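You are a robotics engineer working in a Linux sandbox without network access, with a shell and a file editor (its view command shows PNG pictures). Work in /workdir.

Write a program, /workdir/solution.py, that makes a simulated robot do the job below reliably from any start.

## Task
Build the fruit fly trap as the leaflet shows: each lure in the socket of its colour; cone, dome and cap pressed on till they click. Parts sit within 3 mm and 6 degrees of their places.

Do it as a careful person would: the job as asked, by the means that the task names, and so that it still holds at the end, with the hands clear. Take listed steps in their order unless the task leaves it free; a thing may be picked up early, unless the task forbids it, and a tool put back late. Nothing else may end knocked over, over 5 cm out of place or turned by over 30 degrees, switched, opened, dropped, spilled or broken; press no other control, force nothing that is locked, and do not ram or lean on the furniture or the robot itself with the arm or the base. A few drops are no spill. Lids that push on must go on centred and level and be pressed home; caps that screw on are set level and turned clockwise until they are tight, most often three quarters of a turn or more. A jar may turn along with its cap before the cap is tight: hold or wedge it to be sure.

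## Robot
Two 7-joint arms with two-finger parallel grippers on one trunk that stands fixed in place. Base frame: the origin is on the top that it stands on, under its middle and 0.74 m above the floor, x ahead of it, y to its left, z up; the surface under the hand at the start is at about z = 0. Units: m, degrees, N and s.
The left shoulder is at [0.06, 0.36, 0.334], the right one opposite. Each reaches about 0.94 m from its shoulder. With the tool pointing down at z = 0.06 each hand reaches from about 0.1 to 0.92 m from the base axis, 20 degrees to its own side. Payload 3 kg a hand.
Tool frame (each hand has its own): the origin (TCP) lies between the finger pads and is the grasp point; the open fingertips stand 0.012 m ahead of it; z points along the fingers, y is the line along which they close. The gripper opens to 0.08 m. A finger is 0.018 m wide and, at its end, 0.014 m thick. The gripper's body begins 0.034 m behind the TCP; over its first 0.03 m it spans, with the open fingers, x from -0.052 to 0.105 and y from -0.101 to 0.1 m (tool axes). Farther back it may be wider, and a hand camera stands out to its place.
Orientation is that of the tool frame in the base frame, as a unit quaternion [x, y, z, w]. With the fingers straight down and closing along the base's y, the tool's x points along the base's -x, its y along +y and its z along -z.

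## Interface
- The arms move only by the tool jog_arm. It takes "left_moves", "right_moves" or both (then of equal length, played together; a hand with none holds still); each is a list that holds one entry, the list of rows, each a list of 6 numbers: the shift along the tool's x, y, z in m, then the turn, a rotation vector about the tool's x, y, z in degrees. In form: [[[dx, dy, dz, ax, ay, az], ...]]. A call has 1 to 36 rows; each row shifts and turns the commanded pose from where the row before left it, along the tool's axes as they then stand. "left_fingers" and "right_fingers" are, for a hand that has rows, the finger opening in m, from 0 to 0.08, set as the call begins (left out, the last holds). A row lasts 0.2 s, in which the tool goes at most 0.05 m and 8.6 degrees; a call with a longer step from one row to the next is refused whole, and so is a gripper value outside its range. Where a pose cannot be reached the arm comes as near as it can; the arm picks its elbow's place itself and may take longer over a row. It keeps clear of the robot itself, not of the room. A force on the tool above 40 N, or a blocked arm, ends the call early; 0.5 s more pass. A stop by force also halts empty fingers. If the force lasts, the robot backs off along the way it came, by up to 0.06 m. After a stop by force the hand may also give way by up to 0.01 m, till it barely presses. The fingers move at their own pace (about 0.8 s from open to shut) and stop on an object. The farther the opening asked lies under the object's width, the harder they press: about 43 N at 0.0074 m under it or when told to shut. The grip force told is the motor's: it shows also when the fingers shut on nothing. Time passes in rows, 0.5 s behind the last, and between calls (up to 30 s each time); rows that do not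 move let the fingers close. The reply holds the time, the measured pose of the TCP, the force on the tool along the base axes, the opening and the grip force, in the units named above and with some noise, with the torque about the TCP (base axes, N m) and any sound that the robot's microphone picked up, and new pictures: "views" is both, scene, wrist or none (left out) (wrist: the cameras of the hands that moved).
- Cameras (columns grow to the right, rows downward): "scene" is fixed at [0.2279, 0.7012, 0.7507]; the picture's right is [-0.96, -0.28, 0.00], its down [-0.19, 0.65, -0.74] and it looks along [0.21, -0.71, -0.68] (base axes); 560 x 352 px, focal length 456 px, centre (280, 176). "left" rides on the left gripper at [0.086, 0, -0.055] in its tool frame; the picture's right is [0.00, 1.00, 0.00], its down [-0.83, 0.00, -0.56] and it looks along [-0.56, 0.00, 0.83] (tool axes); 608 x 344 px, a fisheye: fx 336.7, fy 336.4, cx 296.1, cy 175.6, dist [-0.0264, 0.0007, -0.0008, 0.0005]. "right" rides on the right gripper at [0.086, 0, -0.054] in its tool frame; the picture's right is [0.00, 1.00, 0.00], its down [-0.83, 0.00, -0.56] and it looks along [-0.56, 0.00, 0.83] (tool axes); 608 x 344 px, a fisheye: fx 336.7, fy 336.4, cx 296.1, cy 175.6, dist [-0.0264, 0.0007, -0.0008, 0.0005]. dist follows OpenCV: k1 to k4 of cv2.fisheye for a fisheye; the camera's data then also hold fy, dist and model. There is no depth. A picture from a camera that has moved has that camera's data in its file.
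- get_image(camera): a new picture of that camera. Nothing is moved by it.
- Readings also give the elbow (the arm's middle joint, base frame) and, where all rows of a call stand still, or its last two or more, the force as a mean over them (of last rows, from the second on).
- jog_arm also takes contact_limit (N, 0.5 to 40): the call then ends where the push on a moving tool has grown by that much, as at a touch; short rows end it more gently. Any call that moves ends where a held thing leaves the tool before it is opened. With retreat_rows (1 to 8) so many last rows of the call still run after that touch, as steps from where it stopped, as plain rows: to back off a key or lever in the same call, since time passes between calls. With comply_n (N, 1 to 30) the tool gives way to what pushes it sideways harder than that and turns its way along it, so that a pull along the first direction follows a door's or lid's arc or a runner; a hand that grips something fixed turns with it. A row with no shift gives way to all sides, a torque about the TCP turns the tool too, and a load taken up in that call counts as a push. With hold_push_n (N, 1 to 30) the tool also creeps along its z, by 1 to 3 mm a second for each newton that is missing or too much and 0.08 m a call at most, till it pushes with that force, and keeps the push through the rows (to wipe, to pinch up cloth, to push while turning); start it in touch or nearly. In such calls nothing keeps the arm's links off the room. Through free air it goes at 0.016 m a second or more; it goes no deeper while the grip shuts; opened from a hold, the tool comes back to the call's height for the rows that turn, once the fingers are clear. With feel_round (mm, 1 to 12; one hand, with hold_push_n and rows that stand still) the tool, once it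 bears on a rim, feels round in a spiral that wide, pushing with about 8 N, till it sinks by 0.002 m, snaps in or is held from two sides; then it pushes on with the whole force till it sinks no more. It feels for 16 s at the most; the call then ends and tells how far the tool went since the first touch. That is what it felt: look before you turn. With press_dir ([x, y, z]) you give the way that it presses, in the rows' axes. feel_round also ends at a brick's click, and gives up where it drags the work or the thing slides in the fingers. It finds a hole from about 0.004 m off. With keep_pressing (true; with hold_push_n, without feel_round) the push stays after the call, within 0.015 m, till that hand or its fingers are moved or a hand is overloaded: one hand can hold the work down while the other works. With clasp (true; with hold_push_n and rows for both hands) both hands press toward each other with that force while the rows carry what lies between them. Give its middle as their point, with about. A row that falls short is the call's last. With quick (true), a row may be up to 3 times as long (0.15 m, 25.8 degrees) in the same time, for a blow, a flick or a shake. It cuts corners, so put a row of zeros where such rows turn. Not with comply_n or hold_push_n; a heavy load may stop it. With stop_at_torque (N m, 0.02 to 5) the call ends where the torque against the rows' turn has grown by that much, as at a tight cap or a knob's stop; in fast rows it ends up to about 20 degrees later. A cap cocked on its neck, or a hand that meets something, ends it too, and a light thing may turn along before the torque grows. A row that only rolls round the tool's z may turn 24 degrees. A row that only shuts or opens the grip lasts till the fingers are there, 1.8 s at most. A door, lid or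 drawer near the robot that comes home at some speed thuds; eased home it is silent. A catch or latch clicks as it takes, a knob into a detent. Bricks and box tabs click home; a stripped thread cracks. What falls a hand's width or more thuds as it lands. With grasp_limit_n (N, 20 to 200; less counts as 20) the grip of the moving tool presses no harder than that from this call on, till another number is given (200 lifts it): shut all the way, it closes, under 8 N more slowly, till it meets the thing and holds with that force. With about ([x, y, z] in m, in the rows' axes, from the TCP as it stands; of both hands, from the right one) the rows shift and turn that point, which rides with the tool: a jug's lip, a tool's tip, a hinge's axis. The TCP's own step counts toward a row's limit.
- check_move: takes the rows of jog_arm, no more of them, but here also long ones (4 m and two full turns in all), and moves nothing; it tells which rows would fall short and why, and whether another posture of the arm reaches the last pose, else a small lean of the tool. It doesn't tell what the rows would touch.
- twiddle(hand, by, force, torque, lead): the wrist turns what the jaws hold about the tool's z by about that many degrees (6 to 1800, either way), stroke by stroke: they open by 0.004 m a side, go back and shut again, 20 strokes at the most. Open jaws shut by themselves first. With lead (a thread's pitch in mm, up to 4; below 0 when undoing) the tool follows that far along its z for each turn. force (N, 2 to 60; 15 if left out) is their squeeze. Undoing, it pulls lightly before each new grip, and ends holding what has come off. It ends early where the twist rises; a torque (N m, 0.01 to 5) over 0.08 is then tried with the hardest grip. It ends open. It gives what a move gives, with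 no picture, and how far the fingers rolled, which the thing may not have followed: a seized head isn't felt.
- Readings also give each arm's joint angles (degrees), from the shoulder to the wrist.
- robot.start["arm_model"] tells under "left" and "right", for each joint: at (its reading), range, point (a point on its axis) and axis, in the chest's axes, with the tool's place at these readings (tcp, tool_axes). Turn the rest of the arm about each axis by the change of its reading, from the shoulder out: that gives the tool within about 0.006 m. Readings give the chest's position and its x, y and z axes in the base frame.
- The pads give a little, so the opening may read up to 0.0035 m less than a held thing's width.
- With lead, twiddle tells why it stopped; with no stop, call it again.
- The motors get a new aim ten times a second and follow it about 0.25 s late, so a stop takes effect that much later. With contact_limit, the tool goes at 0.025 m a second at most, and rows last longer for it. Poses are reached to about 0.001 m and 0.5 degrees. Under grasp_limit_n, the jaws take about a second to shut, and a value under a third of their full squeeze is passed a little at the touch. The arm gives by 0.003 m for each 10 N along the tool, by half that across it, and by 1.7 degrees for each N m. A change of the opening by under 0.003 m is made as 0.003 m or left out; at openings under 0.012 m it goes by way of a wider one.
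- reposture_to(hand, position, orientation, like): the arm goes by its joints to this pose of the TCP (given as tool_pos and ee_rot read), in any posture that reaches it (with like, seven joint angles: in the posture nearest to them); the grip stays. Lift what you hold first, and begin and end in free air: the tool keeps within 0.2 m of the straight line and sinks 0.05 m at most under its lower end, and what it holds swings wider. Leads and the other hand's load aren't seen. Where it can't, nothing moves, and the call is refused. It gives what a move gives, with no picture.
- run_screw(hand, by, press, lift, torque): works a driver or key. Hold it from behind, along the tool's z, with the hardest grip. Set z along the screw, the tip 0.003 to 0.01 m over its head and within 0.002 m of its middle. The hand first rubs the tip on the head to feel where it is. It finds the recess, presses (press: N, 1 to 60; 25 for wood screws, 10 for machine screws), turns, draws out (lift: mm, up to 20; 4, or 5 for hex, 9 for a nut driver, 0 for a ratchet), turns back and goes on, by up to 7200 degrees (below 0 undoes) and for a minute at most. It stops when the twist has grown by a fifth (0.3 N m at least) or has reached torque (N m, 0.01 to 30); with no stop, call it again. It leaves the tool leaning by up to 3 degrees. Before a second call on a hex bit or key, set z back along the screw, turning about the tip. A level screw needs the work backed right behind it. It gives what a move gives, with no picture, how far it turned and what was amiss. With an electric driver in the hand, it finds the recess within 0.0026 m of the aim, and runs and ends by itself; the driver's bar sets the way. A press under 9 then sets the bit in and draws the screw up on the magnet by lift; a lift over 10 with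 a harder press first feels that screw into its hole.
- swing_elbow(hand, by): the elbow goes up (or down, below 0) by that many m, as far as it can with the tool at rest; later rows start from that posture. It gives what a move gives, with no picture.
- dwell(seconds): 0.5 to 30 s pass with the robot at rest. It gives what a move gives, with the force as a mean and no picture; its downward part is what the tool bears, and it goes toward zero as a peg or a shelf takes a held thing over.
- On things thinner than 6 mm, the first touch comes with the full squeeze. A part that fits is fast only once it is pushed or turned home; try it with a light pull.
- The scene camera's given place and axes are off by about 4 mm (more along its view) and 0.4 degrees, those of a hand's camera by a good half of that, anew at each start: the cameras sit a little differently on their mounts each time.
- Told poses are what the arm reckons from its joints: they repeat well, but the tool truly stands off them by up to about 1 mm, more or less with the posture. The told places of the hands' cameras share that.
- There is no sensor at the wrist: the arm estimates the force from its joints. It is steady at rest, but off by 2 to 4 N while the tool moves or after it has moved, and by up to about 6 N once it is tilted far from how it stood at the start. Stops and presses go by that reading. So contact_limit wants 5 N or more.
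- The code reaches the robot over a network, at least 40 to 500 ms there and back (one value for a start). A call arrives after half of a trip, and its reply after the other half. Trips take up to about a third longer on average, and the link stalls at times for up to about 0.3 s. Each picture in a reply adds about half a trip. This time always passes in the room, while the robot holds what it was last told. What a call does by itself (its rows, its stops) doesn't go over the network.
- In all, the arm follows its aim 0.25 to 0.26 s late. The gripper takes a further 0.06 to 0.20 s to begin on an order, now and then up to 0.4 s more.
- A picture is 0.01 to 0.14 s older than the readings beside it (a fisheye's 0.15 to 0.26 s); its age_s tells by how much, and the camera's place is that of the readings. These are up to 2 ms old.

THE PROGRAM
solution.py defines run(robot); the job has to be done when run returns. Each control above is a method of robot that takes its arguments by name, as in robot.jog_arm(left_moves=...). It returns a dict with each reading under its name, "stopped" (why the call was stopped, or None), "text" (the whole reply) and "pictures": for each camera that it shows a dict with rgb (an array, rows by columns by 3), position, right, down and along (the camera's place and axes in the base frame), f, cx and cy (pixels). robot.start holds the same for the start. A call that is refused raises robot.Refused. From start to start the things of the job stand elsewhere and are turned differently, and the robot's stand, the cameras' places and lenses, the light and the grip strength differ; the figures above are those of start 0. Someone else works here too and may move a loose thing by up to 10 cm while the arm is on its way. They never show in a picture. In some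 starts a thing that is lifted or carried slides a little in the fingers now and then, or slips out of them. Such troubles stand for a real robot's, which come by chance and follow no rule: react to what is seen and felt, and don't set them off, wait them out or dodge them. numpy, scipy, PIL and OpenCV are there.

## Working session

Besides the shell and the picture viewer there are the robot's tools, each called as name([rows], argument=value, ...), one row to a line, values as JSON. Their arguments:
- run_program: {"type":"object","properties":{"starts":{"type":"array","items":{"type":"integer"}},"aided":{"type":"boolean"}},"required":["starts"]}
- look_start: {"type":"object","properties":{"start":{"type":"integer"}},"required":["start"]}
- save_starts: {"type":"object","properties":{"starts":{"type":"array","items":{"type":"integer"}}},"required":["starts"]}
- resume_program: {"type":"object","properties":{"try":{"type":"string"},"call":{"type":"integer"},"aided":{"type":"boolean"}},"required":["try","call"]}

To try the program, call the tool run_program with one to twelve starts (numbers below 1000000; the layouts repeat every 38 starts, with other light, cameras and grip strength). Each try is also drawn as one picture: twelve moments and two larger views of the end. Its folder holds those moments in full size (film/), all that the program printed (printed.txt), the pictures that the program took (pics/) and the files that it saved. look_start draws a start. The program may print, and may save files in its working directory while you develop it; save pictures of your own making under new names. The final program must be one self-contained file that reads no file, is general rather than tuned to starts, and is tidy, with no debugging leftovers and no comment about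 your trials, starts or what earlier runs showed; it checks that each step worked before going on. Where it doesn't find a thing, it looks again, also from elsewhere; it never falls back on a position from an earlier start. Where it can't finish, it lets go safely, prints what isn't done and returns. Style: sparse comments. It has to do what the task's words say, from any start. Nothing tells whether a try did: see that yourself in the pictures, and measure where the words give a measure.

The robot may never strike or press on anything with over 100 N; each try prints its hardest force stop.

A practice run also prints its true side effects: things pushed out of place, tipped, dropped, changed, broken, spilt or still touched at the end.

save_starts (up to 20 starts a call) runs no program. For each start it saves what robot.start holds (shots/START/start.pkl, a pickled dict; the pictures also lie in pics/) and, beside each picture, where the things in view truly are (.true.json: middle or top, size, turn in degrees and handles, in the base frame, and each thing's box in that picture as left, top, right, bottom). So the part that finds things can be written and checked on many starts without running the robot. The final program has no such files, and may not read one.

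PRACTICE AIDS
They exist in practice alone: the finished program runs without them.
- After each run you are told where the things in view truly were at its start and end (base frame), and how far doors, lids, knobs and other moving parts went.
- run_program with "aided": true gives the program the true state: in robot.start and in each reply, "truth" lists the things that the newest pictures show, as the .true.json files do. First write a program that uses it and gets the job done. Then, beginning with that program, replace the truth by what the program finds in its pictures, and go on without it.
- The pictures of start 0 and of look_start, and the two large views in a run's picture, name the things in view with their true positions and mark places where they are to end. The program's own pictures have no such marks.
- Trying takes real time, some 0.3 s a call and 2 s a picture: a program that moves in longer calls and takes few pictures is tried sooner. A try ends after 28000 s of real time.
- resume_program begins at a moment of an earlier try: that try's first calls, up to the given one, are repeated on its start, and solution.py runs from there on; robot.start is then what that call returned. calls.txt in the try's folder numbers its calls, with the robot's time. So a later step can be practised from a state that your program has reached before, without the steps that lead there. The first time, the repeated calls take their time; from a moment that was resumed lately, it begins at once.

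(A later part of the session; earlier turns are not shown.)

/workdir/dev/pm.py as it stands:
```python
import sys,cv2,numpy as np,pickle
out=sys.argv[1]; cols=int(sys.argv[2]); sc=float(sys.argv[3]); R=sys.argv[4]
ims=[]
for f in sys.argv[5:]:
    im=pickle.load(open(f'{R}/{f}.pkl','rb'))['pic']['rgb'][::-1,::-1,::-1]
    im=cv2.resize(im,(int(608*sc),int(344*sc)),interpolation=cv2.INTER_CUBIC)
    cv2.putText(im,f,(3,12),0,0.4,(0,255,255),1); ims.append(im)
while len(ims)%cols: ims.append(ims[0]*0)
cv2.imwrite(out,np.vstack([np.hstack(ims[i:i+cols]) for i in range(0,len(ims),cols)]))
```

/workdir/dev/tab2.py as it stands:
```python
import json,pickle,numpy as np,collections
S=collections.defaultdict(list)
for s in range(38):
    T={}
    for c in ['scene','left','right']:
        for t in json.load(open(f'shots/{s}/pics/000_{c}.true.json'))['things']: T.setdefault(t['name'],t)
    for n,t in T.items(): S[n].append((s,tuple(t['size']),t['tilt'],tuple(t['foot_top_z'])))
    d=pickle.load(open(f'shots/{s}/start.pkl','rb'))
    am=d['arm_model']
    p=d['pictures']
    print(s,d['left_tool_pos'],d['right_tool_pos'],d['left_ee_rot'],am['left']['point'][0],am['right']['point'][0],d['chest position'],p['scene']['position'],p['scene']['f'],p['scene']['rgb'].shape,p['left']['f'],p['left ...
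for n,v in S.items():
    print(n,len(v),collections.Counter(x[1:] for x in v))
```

```bash
cd /workdir; ls runs/004_start0/pics | head -80; ls runs/005_start0 runs/006_start7 runs/007_start7 | head -150; ls shots/0 shots/0/pics; cat shots/0/pics/000_left.true.json | head -60
```

```text
000_left.json
000_left.png
000_right.json
000_right.png
000_scene.json
000_scene.png
005_left.json
005_left.png
007_left.json
007_left.png
010_left.json
010_left.png
012_left.json
012_left.png
015_left.json
015_left.png
020_left.json
020_left.png
022_left.json
022_left.png
028_left.json
028_left.png
030_left.json
030_left.png
035_left.json
035_left.png
038_left.json
038_left.png
043_left.json
043_left.png
045_left.json
045_left.png
052_right.json
052_right.png
054_right.json
054_right.png
059_right.json
059_right.png
062_right.json
062_right.png
067_right.json
067_right.png
069_right.json
069_right.png
074_right.json
074_right.png
077_right.json
077_right.png
runs/005_start0:
calls.txt
cap_held.pkl
cap_side.pkl
cap_under.pkl
cone_held.pkl
cone_side.pkl
cone_under.pkl
dome_held.pkl
dome_side.pkl
dome_under.pkl
film
film.png
hand-90.pkl
hand0.pkl
hand180.pkl
hand90.pkl
lure_held.pkl
lure_side.pkl
lure_under.pkl
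pics
pole0.pkl
pole1.pkl
printed.txt
solution.py
wick_held.pkl
wick_side.pkl
wick_under.pkl

runs/006_start7:
blue lure_done.pkl
blue lure_grip.pkl
blue lure_hover.pkl
blue lure_hover2.pkl
blue lure_in.pkl
blue lure_lift.pkl
blue lure_near.pkl
blue lure_over.pkl
blue lure_touch.pkl
calls.txt
cone_done.pkl
cone_grip.pkl
cone_hover.pkl
cone_hover2.pkl
cone_in.pkl
cone_lift.pkl
cone_near.pkl
cone_over.pkl
cone_touch.pkl
dome_done.pkl
dome_grip.pkl
dome_hover.pkl
dome_hover2.pkl
dome_in.pkl
dome_lift.pkl
dome_near.pkl
dome_over.pkl
dome_touch.pkl
film
film.png
pics
printed.txt
red lure_done.pkl
red lure_grip.pkl
red lure_hover.pkl
red lure_hover2.pkl
red lure_in.pkl
red lure_lift.pkl
red lure_near.pkl
red lure_over.pkl
red lure_touch.pkl
solution.py
white lure_done.pkl
white lure_grip.pkl
white lure_hover.pkl
white lure_hover2.pkl
white lure_in.pkl
white lure_lift.pkl
white lure_near.pkl
white lure_over.pkl
white lure_touch.pkl

runs/007_start7:
cage_done.pkl
cage_grip.pkl
cage_hover.pkl
cage_hover2.pkl
cage_in.pkl
cage_lift.pkl
cage_near.pkl
cage_over.pkl
cage_touch.pkl
calls.txt
cap_done.pkl
cap_grip.pkl
cap_hover.pkl
cap_hover2.pkl
cap_in.pkl
cap_lift.pkl
cap_near.pkl
cap_over.pkl
cap_touch.pkl
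film
film.png
pics
printed.txt
solution.py
wick_done.pkl
wick_grip.pkl
wick_hover.pkl
wick_hover2.pkl
wick_in.pkl
wick_lift.pkl
wick_near.pkl
wick_over.pkl
wick_touch.pkl
shots/0:
pics
start.pkl

shots/0/pics:
000_left.json
000_left.png
000_left.true.json
000_right.json
000_right.png
000_right.true.json
000_scene.json
000_scene.png
000_scene.true.json
{"time_s": 0.0, "things": [{"name": "trap bowl", "centre": [0.255, 0.109, 0.024], "size": [0.136, 0.136, 0.048], "yaw": 33.0, "tilt": 0, "foot_top_z": [0.0, 0.048], "box": [49, -183, 189, -100]}, {"name": "red lure", "centre": [0.134, 0.248, 0.032], "size": [0.017, 0.017, 0.064], "yaw": -21.0, "tilt": 0, "foot_top_z": [0.0, 0.064]}, {"name": "white lure", "centre": [0.39, 0.163, 0.032], "size": [0.017, 0.017, 0.064], "yaw": 127.0, "tilt": 0, "foot_top_z": [0.0, 0.064], "box": [141, -118, 191, -80]}, {"name": "blue lure", "centre": [0.46, 0.259, 0.032], "size": [0.017, 0.017, 0.064], "yaw": -71.0, "tilt": 0, "foot_top_z": [0.0, 0.064], "box": [246, -63, 272, -42]}, {"name": "green wick cage", "centre": [0.173, -0.271, 0.027], "size": [0.038, 0.038, 0.054], "yaw": -40.0, "tilt": 0, "foot_top_z": [0.0, 0.054]}, {"name": "pink wick", "centre": [0.292, -0.267, 0.03], "size": [0.02, 0.02, 0.06], "yaw": -176.0, "tilt": 0, "foot_top_z": [0.0, 0.06]}, {"name": "black entry cone", "centre": [0.45, 0.074, 0.015], "size": [0.038, 0.038, 0.03], "yaw": 170.0, "tilt": 0, "foot_top_z": [0.0, 0.03], "box": [88, -54, 132, -13]}, {"name": "clear dome", "centre": [0.265, -0.1, 0.054], "size": [0.134, 0.134, 0.108], "yaw": -121.0, "tilt": 0, "foot_top_z": [0.0, 0.108], "box": [-25, -141, 65, -47]}, {"name": "green hanger cap", "centre": [0.429, -0.105, 0.028], "size": [0.049, 0.049, 0.057], "yaw": -72.0, "tilt": 0, "foot_top_z": [0.0, 0.057], "box":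 [-19, -44, 38, 20]}, {"name": "leaflet", "centre": [0.659, 0.142, 0.133], "size": [0.42, 0.193, 0.265], "yaw": -94.0, "tilt": 0, "foot_top_z": [0.0, 0.265], "box": [-33, 31, 369, 336]}]}
```

View /workdir/start0/pics/000_scene.png

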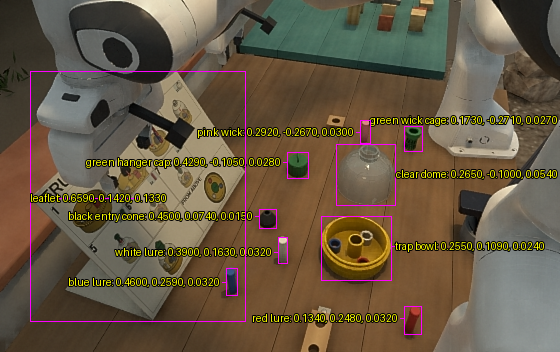

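```bash
cd /workdir; python dev/pm.py /tmp/m1.png 3 1.0 runs/006_start7 cone_hover2 cone_grip cone_over cone_near cone_done "red lure_hover2" "red lure_grip" "red lure_over" "red lure_near" "white lure_near" "blue lure_done" dome_hover2; python dev/pm.py /tmp/m2.png 3 1.0 runs/007_start7 cage_hover2 cage_grip cage_lift cage_over wick_hover2 wick_grip wick_over wick_near cap_hover2 cap_grip cap_over cap_done; ls runs/006_start22 runs/006_start24
```

```text
runs/006_start22:
calls.txt
cone_done.pkl
cone_grip.pkl
cone_hover.pkl
cone_hover2.pkl
cone_in.pkl
cone_lift.pkl
cone_near.pkl
cone_over.pkl
cone_touch.pkl
film
film.png
pics
printed.txt
red lure_done.pkl
red lure_grip.pkl
red lure_hover.pkl
red lure_hover2.pkl
red lure_in.pkl
red lure_lift.pkl
red lure_near.pkl
red lure_over.pkl
red lure_touch.pkl
solution.py

runs/006_start24:
calls.txt
cone_done.pkl
cone_grip.pkl
cone_hover.pkl
cone_hover2.pkl
cone_in.pkl
cone_lift.pkl
cone_near.pkl
cone_over.pkl
cone_touch.pkl
film
film.png
pics
printed.txt
red lure_done.pkl
red lure_grip.pkl
red lure_hover.pkl
red lure_hover2.pkl
red lure_in.pkl
red lure_lift.pkl
red lure_near.pkl
red lure_over.pkl
red lure_touch.pkl
solution.py
white lure_done.pkl
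white lure_grip.pkl
white lure_hover.pkl
white lure_hover2.pkl
white lure_in.pkl
white lure_lift.pkl
white lure_near.pkl
white lure_over.pkl
white lure_touch.pkl
```

View /tmp/m1.png

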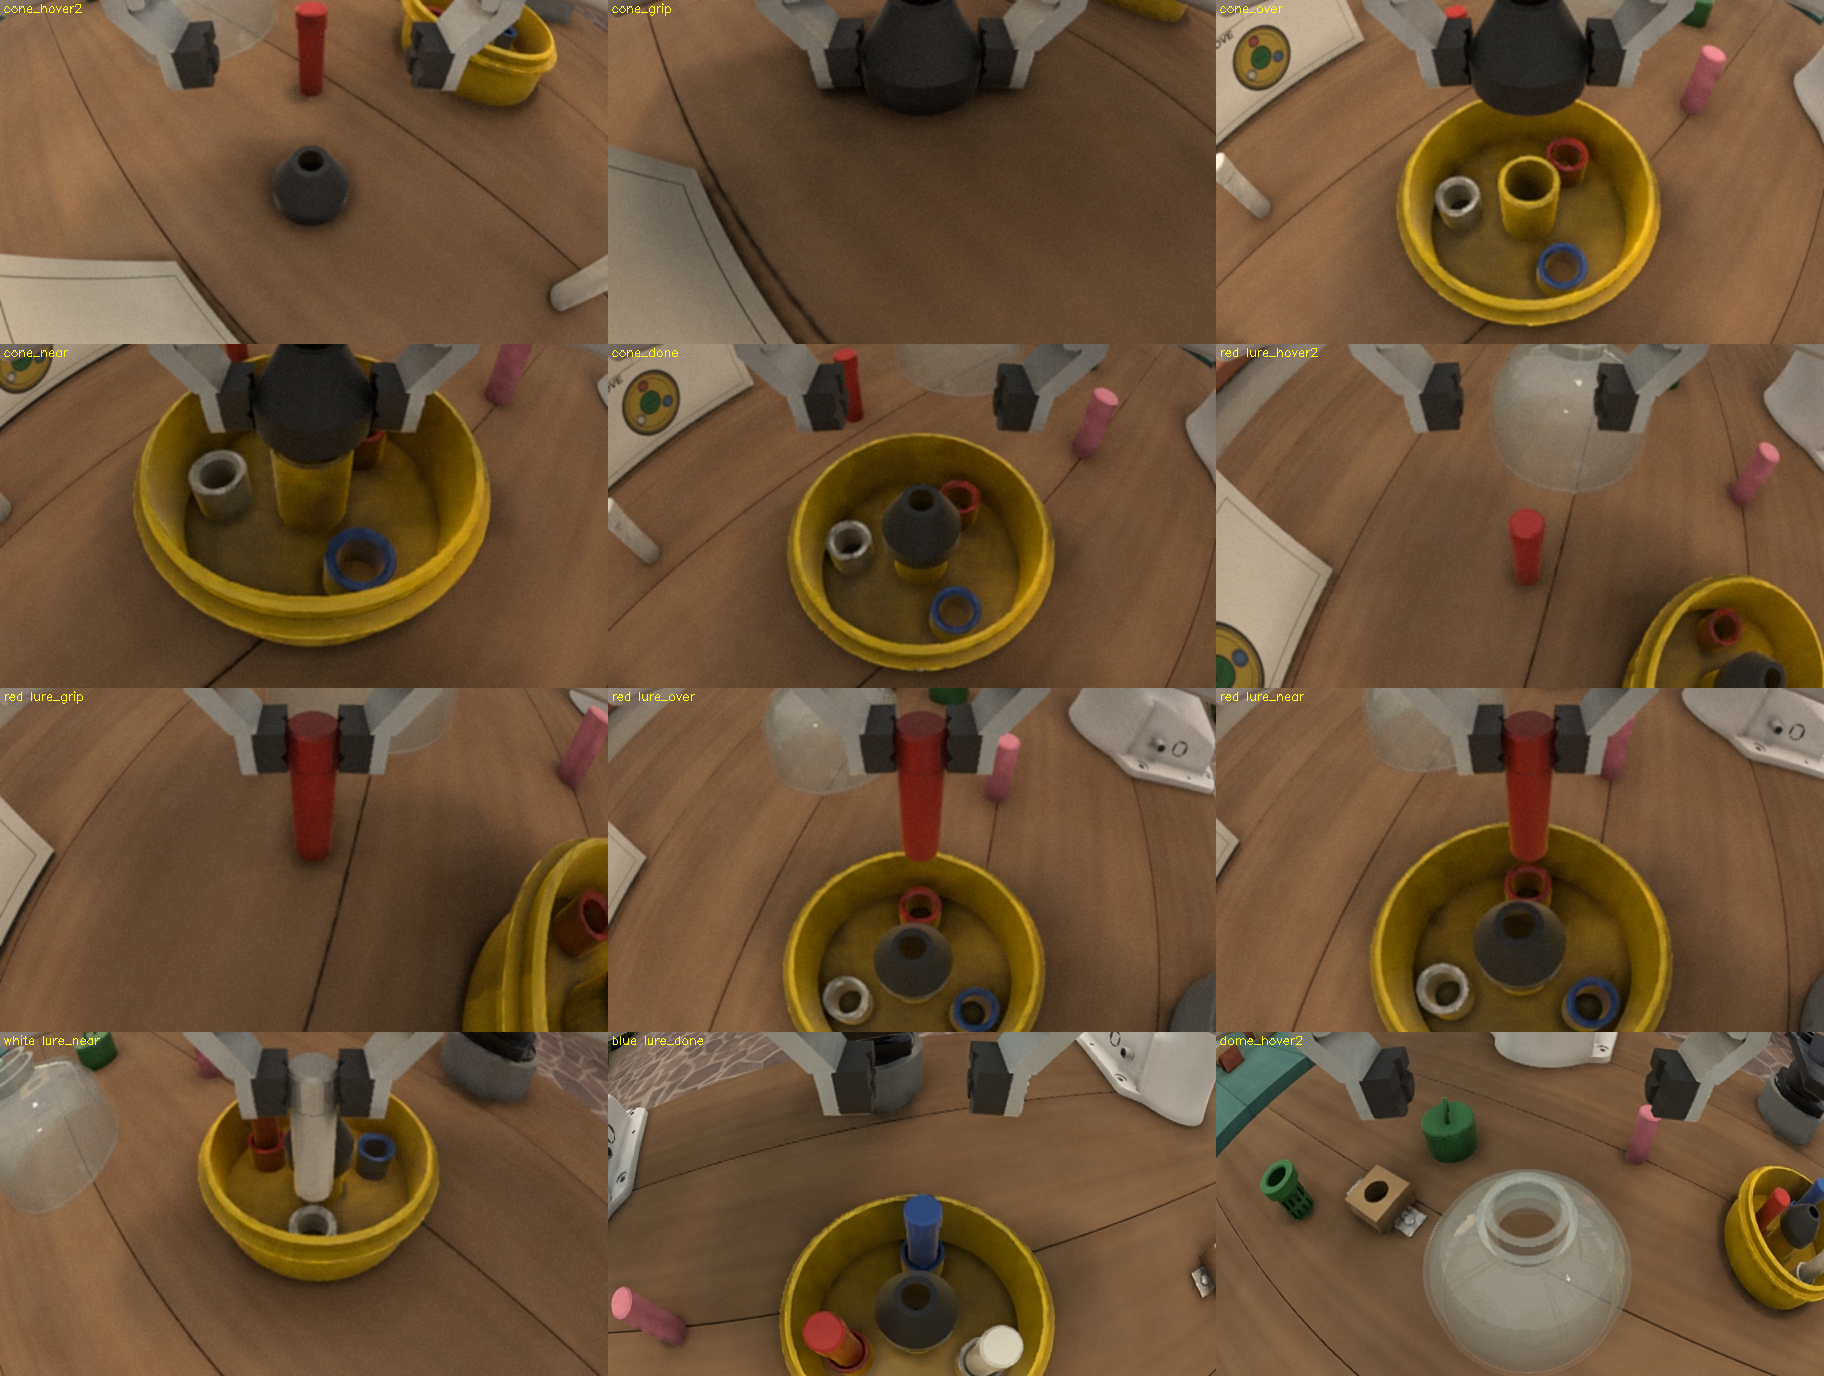

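View /tmp/m2.png

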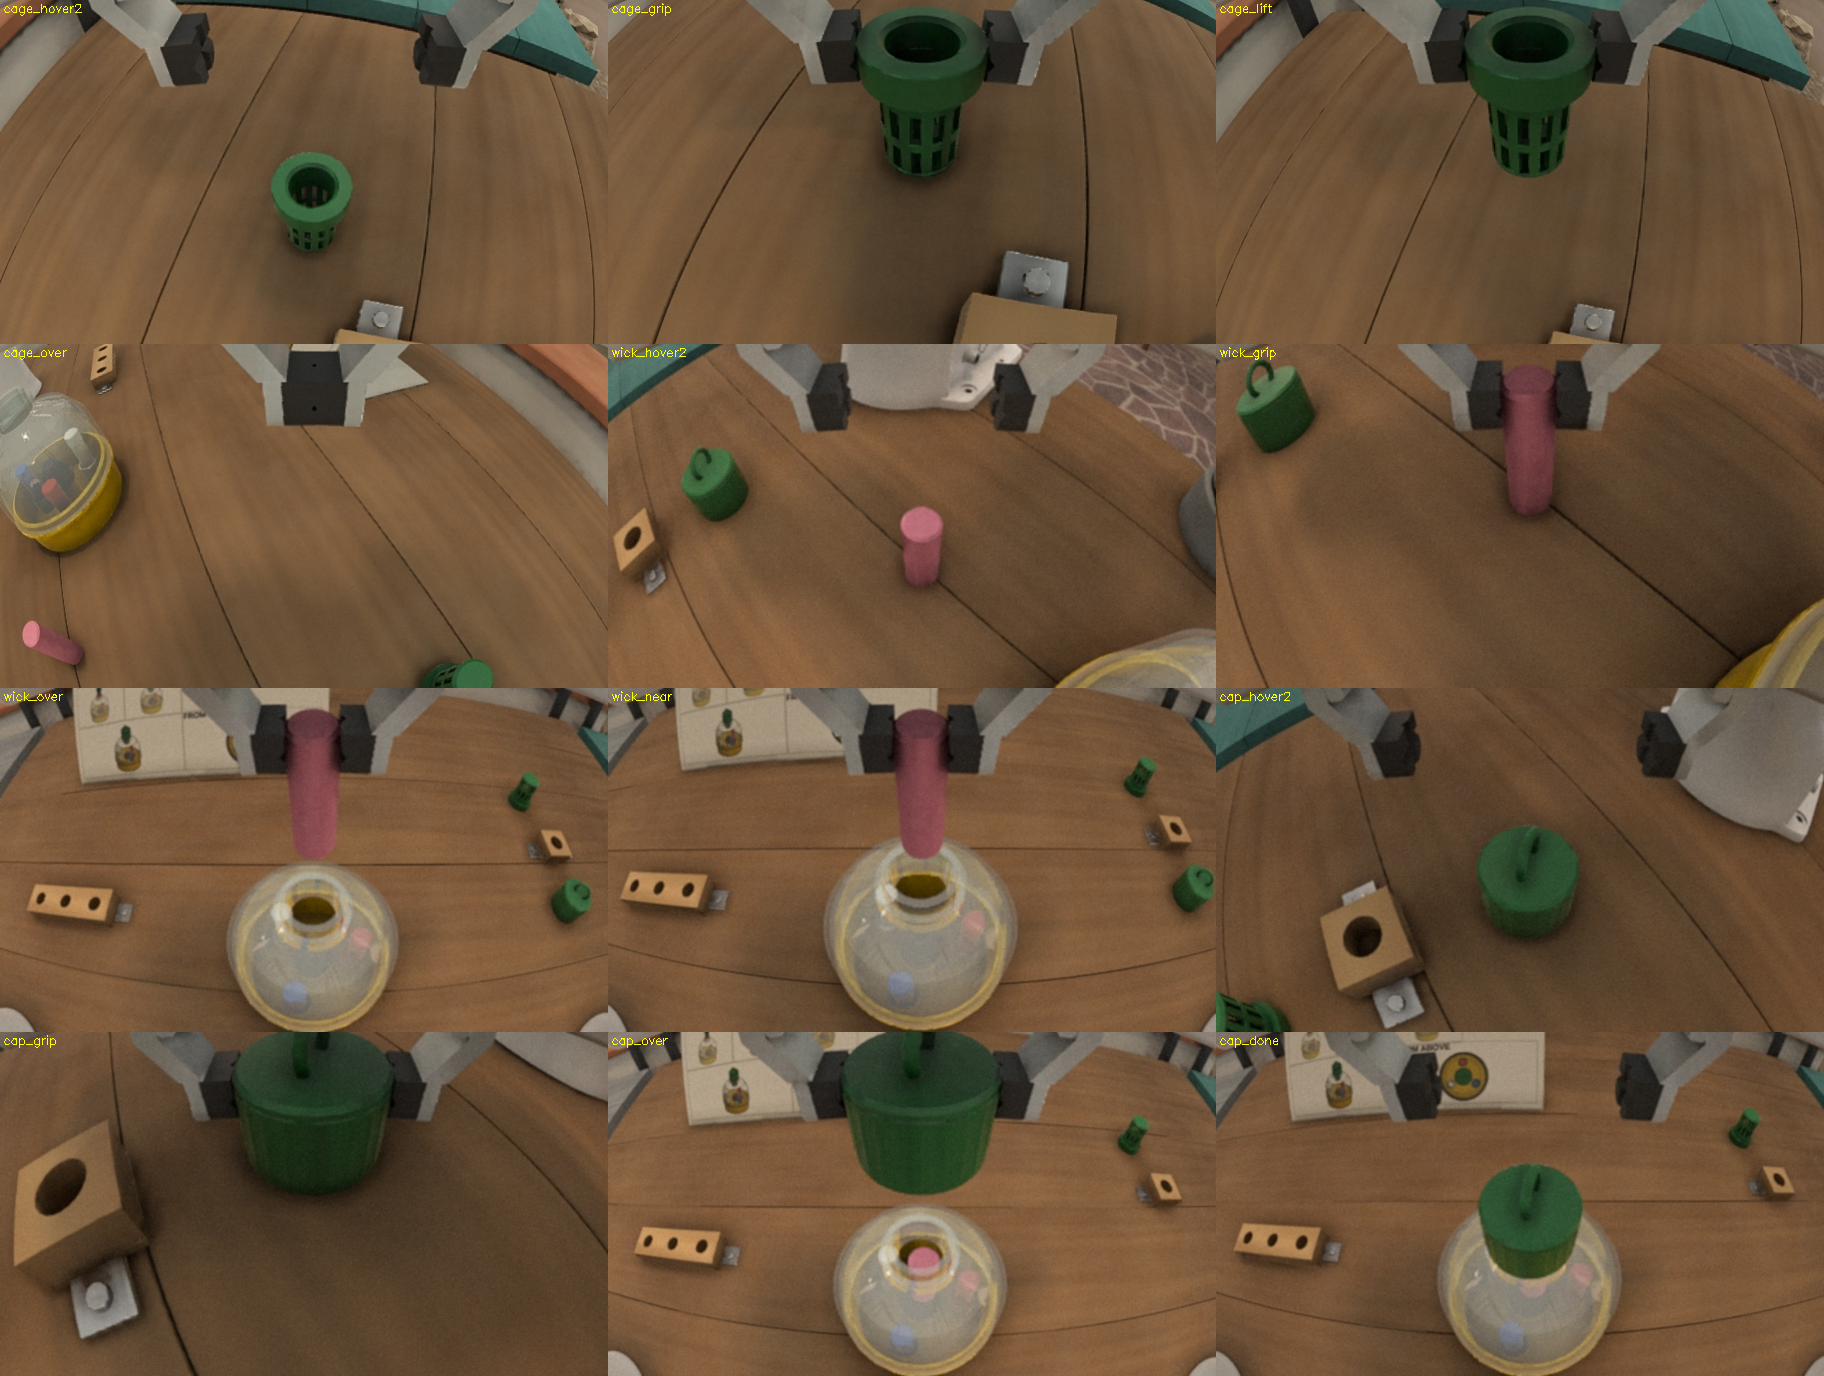

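```bash
cd /workdir; python dev/pm.py /tmp/m1.png 3 1.0 runs/006_start7 dome_grip dome_lift dome_over dome_near dome_in dome_done; python - <<'E'
import cv2,numpy as np
ims=[]
for s in range(0,38):
    im=cv2.imread(f'shots/{s}/pics/000_scene.png'); im=cv2.resize(im,(280,176),interpolation=cv2.INTER_AREA); cv2.putText(im,str(s),(3,14),0,.5,(0,255,255),1); ims.append(im)
while len(ims)%7: ims.append(ims[0]*0)
cv2.imwrite('/tmp/m2.png',np.vstack([np.hstack(ims[i:i+7]) for i in range(0,len(ims),7)]))
E
python dev/tab2.py 2>/dev/null | head -50
```

```text
0 [0.5787, 0.2941, 0.3299] [0.6134, -0.1884, 0.2579] [0.0, 1.0, 0.0, 0.0] [0.06, 0.36, 0.0] [0.06, -0.36, 0.0] [0.0, 0.0, 0.3341] [0.2279 0.7012 0.7507] 456.5 (352, 560, 3) 336.7 (344, 608, 3) fisheye
1 [0.3061, 0.4183, 0.3443] [0.6944, -0.3599, 0.2408] [-0.001, 1.0, 0.0, 0.0] [0.06, 0.36, 0.0] [0.06, -0.36, 0.0] [0.0001, -0.0001, 0.334] [-0.4307  1.1162  1.541 ] 483.6 (352, 560, 3) 336.7 (344, 608, 3) fisheye
2 [0.5634, 0.3185, 0.2794] [0.5385, -0.1996, 0.3231] [-0.001, 1.0, -0.001, 0.0] [0.06, 0.36, 0.0] [0.06, -0.36, 0.0] [-0.0, 0.0002, 0.334] [ 0.0071 -0.6829  0.7683] 483.6 (352, 560, 3) 336.7 (344, 608, 3) fisheye
3 [0.4208, 0.5034, 0.3572] [0.5639, -0.009, 0.2917] [0.001, 1.0, 0.0, 0.0] [0.06, 0.36, 0.0] [0.06, -0.36, 0.0] [-0.0, -0.0, 0.3339] [ 0.1416 -0.9841  0.8114] 483.6 (352, 560, 3) 336.7 (344, 608, 3) fisheye
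4 [0.62, 0.2175, 0.3221] [0.5809, -0.1957, 0.2794] [0.0, 1.0, 0.0, 0.0] [0.06, 0.36, 0.0] [0.06, -0.36, 0.0] [0.0, 0.0001, 0.3341] [ 0.0183 -0.0307  1.031 ] 414.0 (352, 560, 3) 336.7 (344, 608, 3) fisheye
5 [0.5093, 0.2783, 0.3243] [0.6576, -0.2049, 0.2484] [0.0, 1.0, 0.0, 0.0] [0.06, 0.36, 0.0] [0.06, -0.36, 0.0] [0.0, 0.0001, 0.3339] [ 0.1276 -0.1149  1.0297] 392.3 (352, 560, 3) 336.7 (344, 608, 3) fisheye
6 [0.4372, 0.4777, 0.269] [0.6788, -0.0567, 0.2929] [0.001, 1.0, 0.0, 0.0] [0.06, 0.36, 0.0] [0.06, -0.36, 0.0] [-0.0001, -0.0001, 0.3339] [-0.0951 -0.4503  0.9095] 408.7 (352, 560, 3) 336.7 (344, 608, 3) fisheye
7 [0.5545, 0.0764, 0.3406] [0.4371, -0.3783, 0.354] [0.0, 1.0, 0.0, 0.0] [0.06, 0.36, 0.0] [0.06, -0.36, 0.0] [0.0, 0.0001, 0.334] [ 0.0014 -0.0449  1.0716] 483.6 (352, 560, 3) 336.7 (344, 608, 3) fisheye
8 [0.6157, 0.1262, 0.2513] [0.6943, -0.3602, 0.2505] [0.001, 1.0, 0.0, 0.001] [0.06, 0.36, 0.0] [0.06, -0.36, 0.0] [-0.0, -0.0001, 0.3339] [-0.197   1.2587  1.2064] 483.6 (352, 560, 3) 336.7 (344, 608, 3) fisheye
9 [0.4333, 0.541, 0.3573] [0.5194, 0.0591, 0.2641] [0.0, 1.0, 0.0, 0.0] [0.06, 0.36, 0.0] [0.06, -0.36, 0.0] [-0.0001, 0.0, 0.3342] [-0.8549  1.6869  1.3878] 483.6 (352, 560, 3) 336.7 (344, 608, 3) fisheye
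10 [0.4937, 0.495, 0.2689] [0.5215, -0.0143, 0.2816] [0.0, 1.0, 0.0, 0.001] [0.06, 0.36, 0.0] [0.06, -0.36, 0.0] [-0.0001, 0.0001, 0.3342] [-0.2252 -0.4462  0.7141] 483.6 (352, 560, 3) 336.7 (344, 608, 3) fisheye
11 [0.3988, 0.4636, 0.2548] [0.5579, 0.0436, 0.3541] [0.001, 1.0, 0.0, 0.0] [0.06, 0.36, 0.0] [0.06, -0.36, 0.0] [0.0, -0.0002, 0.3339] [0.0583 0.091  1.0788] 287.5 (352, 560, 3) 336.7 (344, 608, 3) fisheye
12 [0.5508, 0.2858, 0.3087] [0.6374, -0.2089, 0.3146] [0.001, 1.0, 0.0, 0.001] [0.06, 0.36, 0.0] [0.06, -0.36, 0.0] [0.0, -0.0, 0.3341] [0.0538 0.7467 0.8385] 483.6 (352, 560, 3) 336.7 (344, 608, 3) fisheye
13 [0.5533, 0.0776, 0.277] [0.5622, -0.2973, 0.3411] [0.0, 1.0, 0.0, 0.0] [0.06, 0.36, 0.0] [0.06, -0.36, 0.0] [-0.0001, 0.0, 0.3338] [ 0.1481 -0.8477  0.7762] 398.3 (352, 560, 3) 336.7 (344, 608, 3) fisheye
14 [0.5117, 0.3591, 0.2552] [0.54, -0.1867, 0.301] [-0.002, 1.0, -0.001, -0.001] [0.06, 0.36, 0.0] [0.06, -0.36, 0.0] [0.0001, -0.0, 0.3339] [ 0.0315 -0.6257  0.7316] 483.6 (352, 560, 3) 336.7 (344, 608, 3) fisheye
15 [0.5852, -0.0769, 0.306] [0.6948, -0.3593, 0.241] [0.0, 1.0, 0.0, 0.0] [0.06, 0.36, 0.0] [0.06, -0.36, 0.0] [0.0002, 0.0001, 0.334] [ 0.0087 -0.0513  1.1948] 255.7 (352, 560, 3) 336.7 (344, 608, 3) fisheye
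16 [0.485, 0.0065, 0.2676] [0.3762, -0.4977, 0.3487] [0.0, 1.0, 0.0, 0.0] [0.06, 0.36, 0.0] [0.06, -0.36, 0.0] [-0.0002, -0.0, 0.3341] [ 0.1599 -0.9144  0.5494] 483.6 (352, 560, 3) 336.7 (344, 608, 3) fisheye
17 [0.543, 0.1356, 0.2637] [0.4863, -0.3051, 0.3209] [0.0, 1.0, 0.0, 0.0] [0.06, 0.36, 0.0] [0.06, -0.36, 0.0] [-0.0001, 0.0001, 0.334] [0.2169 0.5995 0.7595] 483.6 (352, 560, 3) 336.7 (344, 608, 3) fisheye
18 [0.5101, 0.2378, 0.264] [0.5105, -0.218, 0.2974] [0.0, 1.0, 0.0, 0.0] [0.06, 0.36, 0.0] [0.06, -0.36, 0.0] [0.0, -0.0001, 0.3341] [0.0563 0.7858 0.7442] 337.9 (352, 560, 3) 336.7 (344, 608, 3) fisheye
19 [0.585, 0.1269, 0.2653] [0.5334, -0.348, 0.3487] [0.0, 1.0, 0.0, 0.0] [0.06, 0.36, 0.0] [0.06, -0.36, 0.0] [-0.0, -0.0, 0.334] [ 0.0487 -0.1109  1.114 ] 470.1 (352, 560, 3) 336.7 (344, 608, 3) fisheye
20 [0.5326, 0.4097, 0.2603] [0.5856, -0.0377, 0.354] [0.0, 1.0, 0.0, 0.0] [0.06, 0.36, 0.0] [0.06, -0.36, 0.0] [0.0, -0.0, 0.3341] [ 0.2302 -0.7556  0.6701] 432.1 (352, 560, 3) 336.7 (344, 608, 3) fisheye
21 [0.531, 0.2438, 0.3253] [0.5286, -0.1558, 0.3344] [0.0, 1.0, 0.0, 0.0] [0.06, 0.36, 0.0] [0.06, -0.36, 0.0] [-0.0001, -0.0002, 0.334] [ 0.1592 -0.7468  0.7661] 420.5 (352, 560, 3) 336.7 (344, 608, 3) fisheye
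22 [0.5505, 0.4106, 0.2588] [0.5611, -0.0585, 0.3244] [0.0, 1.0, 0.0, 0.0] [0.06, 0.36, 0.0] [0.06, -0.36, 0.0] [-0.0003, -0.0001, 0.3339] [-0.773  -2.1504  1.5404] 483.6 (352, 560, 3) 336.7 (344, 608, 3) fisheye
23 [0.3984, 0.4545, 0.247] [0.6162, 0.0355, 0.2735] [0.001, 1.0, 0.0, 0.0] [0.06, 0.36, 0.0] [0.06, -0.36, 0.0] [-0.0, -0.0, 0.3341] [0.0494 1.3421 0.8887] 483.6 (352, 560, 3) 336.7 (344, 608, 3) fisheye
24 [0.4692, 0.2601, 0.3537] [0.6128, -0.209, 0.2875] [0.0, 1.0, 0.0, 0.0] [0.06, 0.36, 0.0] [0.06, -0.36, 0.0] [-0.0001, -0.0001, 0.334] [0.0285 0.6041 0.731 ] 421.6 (352, 560, 3) 336.7 (344, 608, 3) fisheye
25 [0.4845, 0.4041, 0.3249] [0.5173, -0.0267, 0.3308] [0.0, 1.0, 0.0, 0.0] [0.06, 0.36, 0.0] [0.06, -0.36, 0.0] [0.0001, -0.0, 0.3339] [-0.0043 -0.0218  1.018 ] 357.7 (352, 560, 3) 336.7 (344, 608, 3) fisheye
26 [0.46, 0.5245, 0.3327] [0.5787, 0.0373, 0.2498] [0.0, 1.0, 0.0, 0.0] [0.06, 0.36, 0.0] [0.06, -0.36, 0.0] [-0.0002, -0.0, 0.3339] [-0.3572 -0.4835  0.7828] 397.1 (352, 560, 3) 336.7 (344, 608, 3) fisheye
27 [0.4131, 0.5454, 0.3573] [0.485, 0.0132, 0.3266] [0.0, 1.0, 0.0, 0.0] [0.06, 0.36, 0.0] [0.06, -0.36, 0.0] [0.0002, 0.0002, 0.3339] [0.026  0.9219 0.8458] 343.0 (352, 560, 3) 336.7 (344, 608, 3) fisheye
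28 [0.6454, 0.189, 0.2647] [0.491, -0.2809, 0.323] [0.002, 1.0, 0.0, 0.002] [0.06, 0.36, 0.0] [0.06, -0.36, 0.0] [-0.0, 0.0001, 0.3339] [-0.1539 -1.0378  0.9445] 483.6 (352, 560, 3) 336.7 (344, 608, 3) fisheye
29 [0.5149, 0.3411, 0.3195] [0.5308, -0.0531, 0.2587] [0.0, 1.0, 0.0, 0.001] [0.06, 0.36, 0.0] [0.06, -0.36, 0.0] [-0.0001, -0.0, 0.334] [0.0413 0.8181 0.7251] 446.3 (352, 560, 3) 336.7 (344, 608, 3) fisheye
30 [0.5448, 0.3377, 0.3061] [0.5127, -0.1317, 0.2892] [0.001, 1.0, 0.0, 0.001] [0.06, 0.36, 0.0] [0.06, -0.36, 0.0] [0.0, 0.0, 0.334] [0.1233 0.1206 1.094 ] 400.2 (352, 560, 3) 336.7 (344, 608, 3) fisheye
31 [0.5727, 0.154, 0.3387] [0.4921, -0.283, 0.2991] [0.001, 1.0, 0.0, 0.0] [0.06, 0.36, 0.0] [0.06, -0.36, 0.0] [-0.0, -0.0002, 0.334] [ 0.004  -0.0453  1.0773] 462.5 (352, 560, 3) 336.7 (344, 608, 3) fisheye
32 [0.5209, 0.2494, 0.295] [0.5936, -0.2602, 0.2606] [0.0, 1.0, 0.0, 0.0] [0.06, 0.36, 0.0] [0.06, -0.36, 0.0] [0.0001, -0.0, 0.3338] [0.024  1.0104 0.8985] 483.6 (352, 560, 3) 336.7 (344, 608, 3) fisheye
33 [0.5319, 0.2741, 0.3514] [0.5382, -0.1322, 0.3296] [0.0, 1.0, 0.0, 0.0] [0.06, 0.36, 0.0] [0.06, -0.36, 0.0] [-0.0001, -0.0001, 0.3339] [-0.0674  0.2624  1.0507] 483.6 (352, 560, 3) 336.7 (344, 608, 3) fisheye
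34 [0.4884, 0.4611, 0.2783] [0.6519, -0.0004, 0.3088] [-0.001, 1.0, 0.0, -0.001] [0.06, 0.36, 0.0] [0.06, -0.36, 0.0] [-0.0001, 0.0001, 0.3341] [-0.0034  0.8854  0.5326] 399.4 (352, 560, 3) 336.7 (344, 608, 3) fisheye
35 [0.4948, 0.3685, 0.3569] [0.6668, -0.1645, 0.3071] [0.0, 1.0, 0.0, -0.001] [0.06, 0.36, 0.0] [0.06, -0.36, 0.0] [-0.0, 0.0002, 0.3341] [-0.0012  0.0828  1.0643] 321.8 (352, 560, 3) 336.7 (344, 608, 3) fisheye
36 [0.3242, 0.4672, 0.3416] [0.5721, 0.0861, 0.3563] [0.0, 1.0, 0.0, 0.0] [0.06, 0.36, 0.0] [0.06, -0.36, 0.0] [-0.0001, -0.0001, 0.3339] [-0.3393 -0.3895  0.7647] 378.4 (352, 560, 3) 336.7 (344, 608, 3) fisheye
37 [0.6241, 0.1367, 0.3192] [0.4554, -0.3237, 0.3517] [-0.001, 1.0, -0.001, 0.0] [0.06, 0.36, 0.0] [0.06, -0.36, 0.0] [-0.0001, 0.0, 0.3341] [ 0.0546 -0.7186  0.7764] 481.8 (352, 560, 3) 336.7 (344, 608, 3) fisheye
trap bowl 38 Counter({((0.136, 0.136, 0.048), 0, (0.0, 0.048)): 38})
red lure 37 Counter({((0.017, 0.017, 0.064), 0, (0.0, 0.064)): 36, ((0.017, 0.017, 0.064), 89, (-0.002, 0.019)): 1})
white lure 36 Counter({((0.017, 0.017, 0.064), 0, (0.0, 0.064)): 36})
blue lure 36 Counter({((0.017, 0.017, 0.064), 0, (0.0, 0.064)): 36})
green wick cage 35 Counter({((0.038, 0.038, 0.054), 0, (0.0, 0.054)): 35})
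pink wick 36 Counter({((0.02, 0.02, 0.06), 0, (0.0, 0.06)): 36})
black entry cone 36 Counter({((0.038, 0.038, 0.03), 0, (0.0, 0.03)): 36})
clear dome 38 Counter({((0.134, 0.134, 0.108), 0, (0.0, 0.108)): 38})
green hanger cap 38 Counter({((0.049, 0.049, 0.057), 0, (0.0, 0.057)): 38})
leaflet 38 Counter({((0.42, 0.193, 0.265), 0, (0.0, 0.265)): 38})
```

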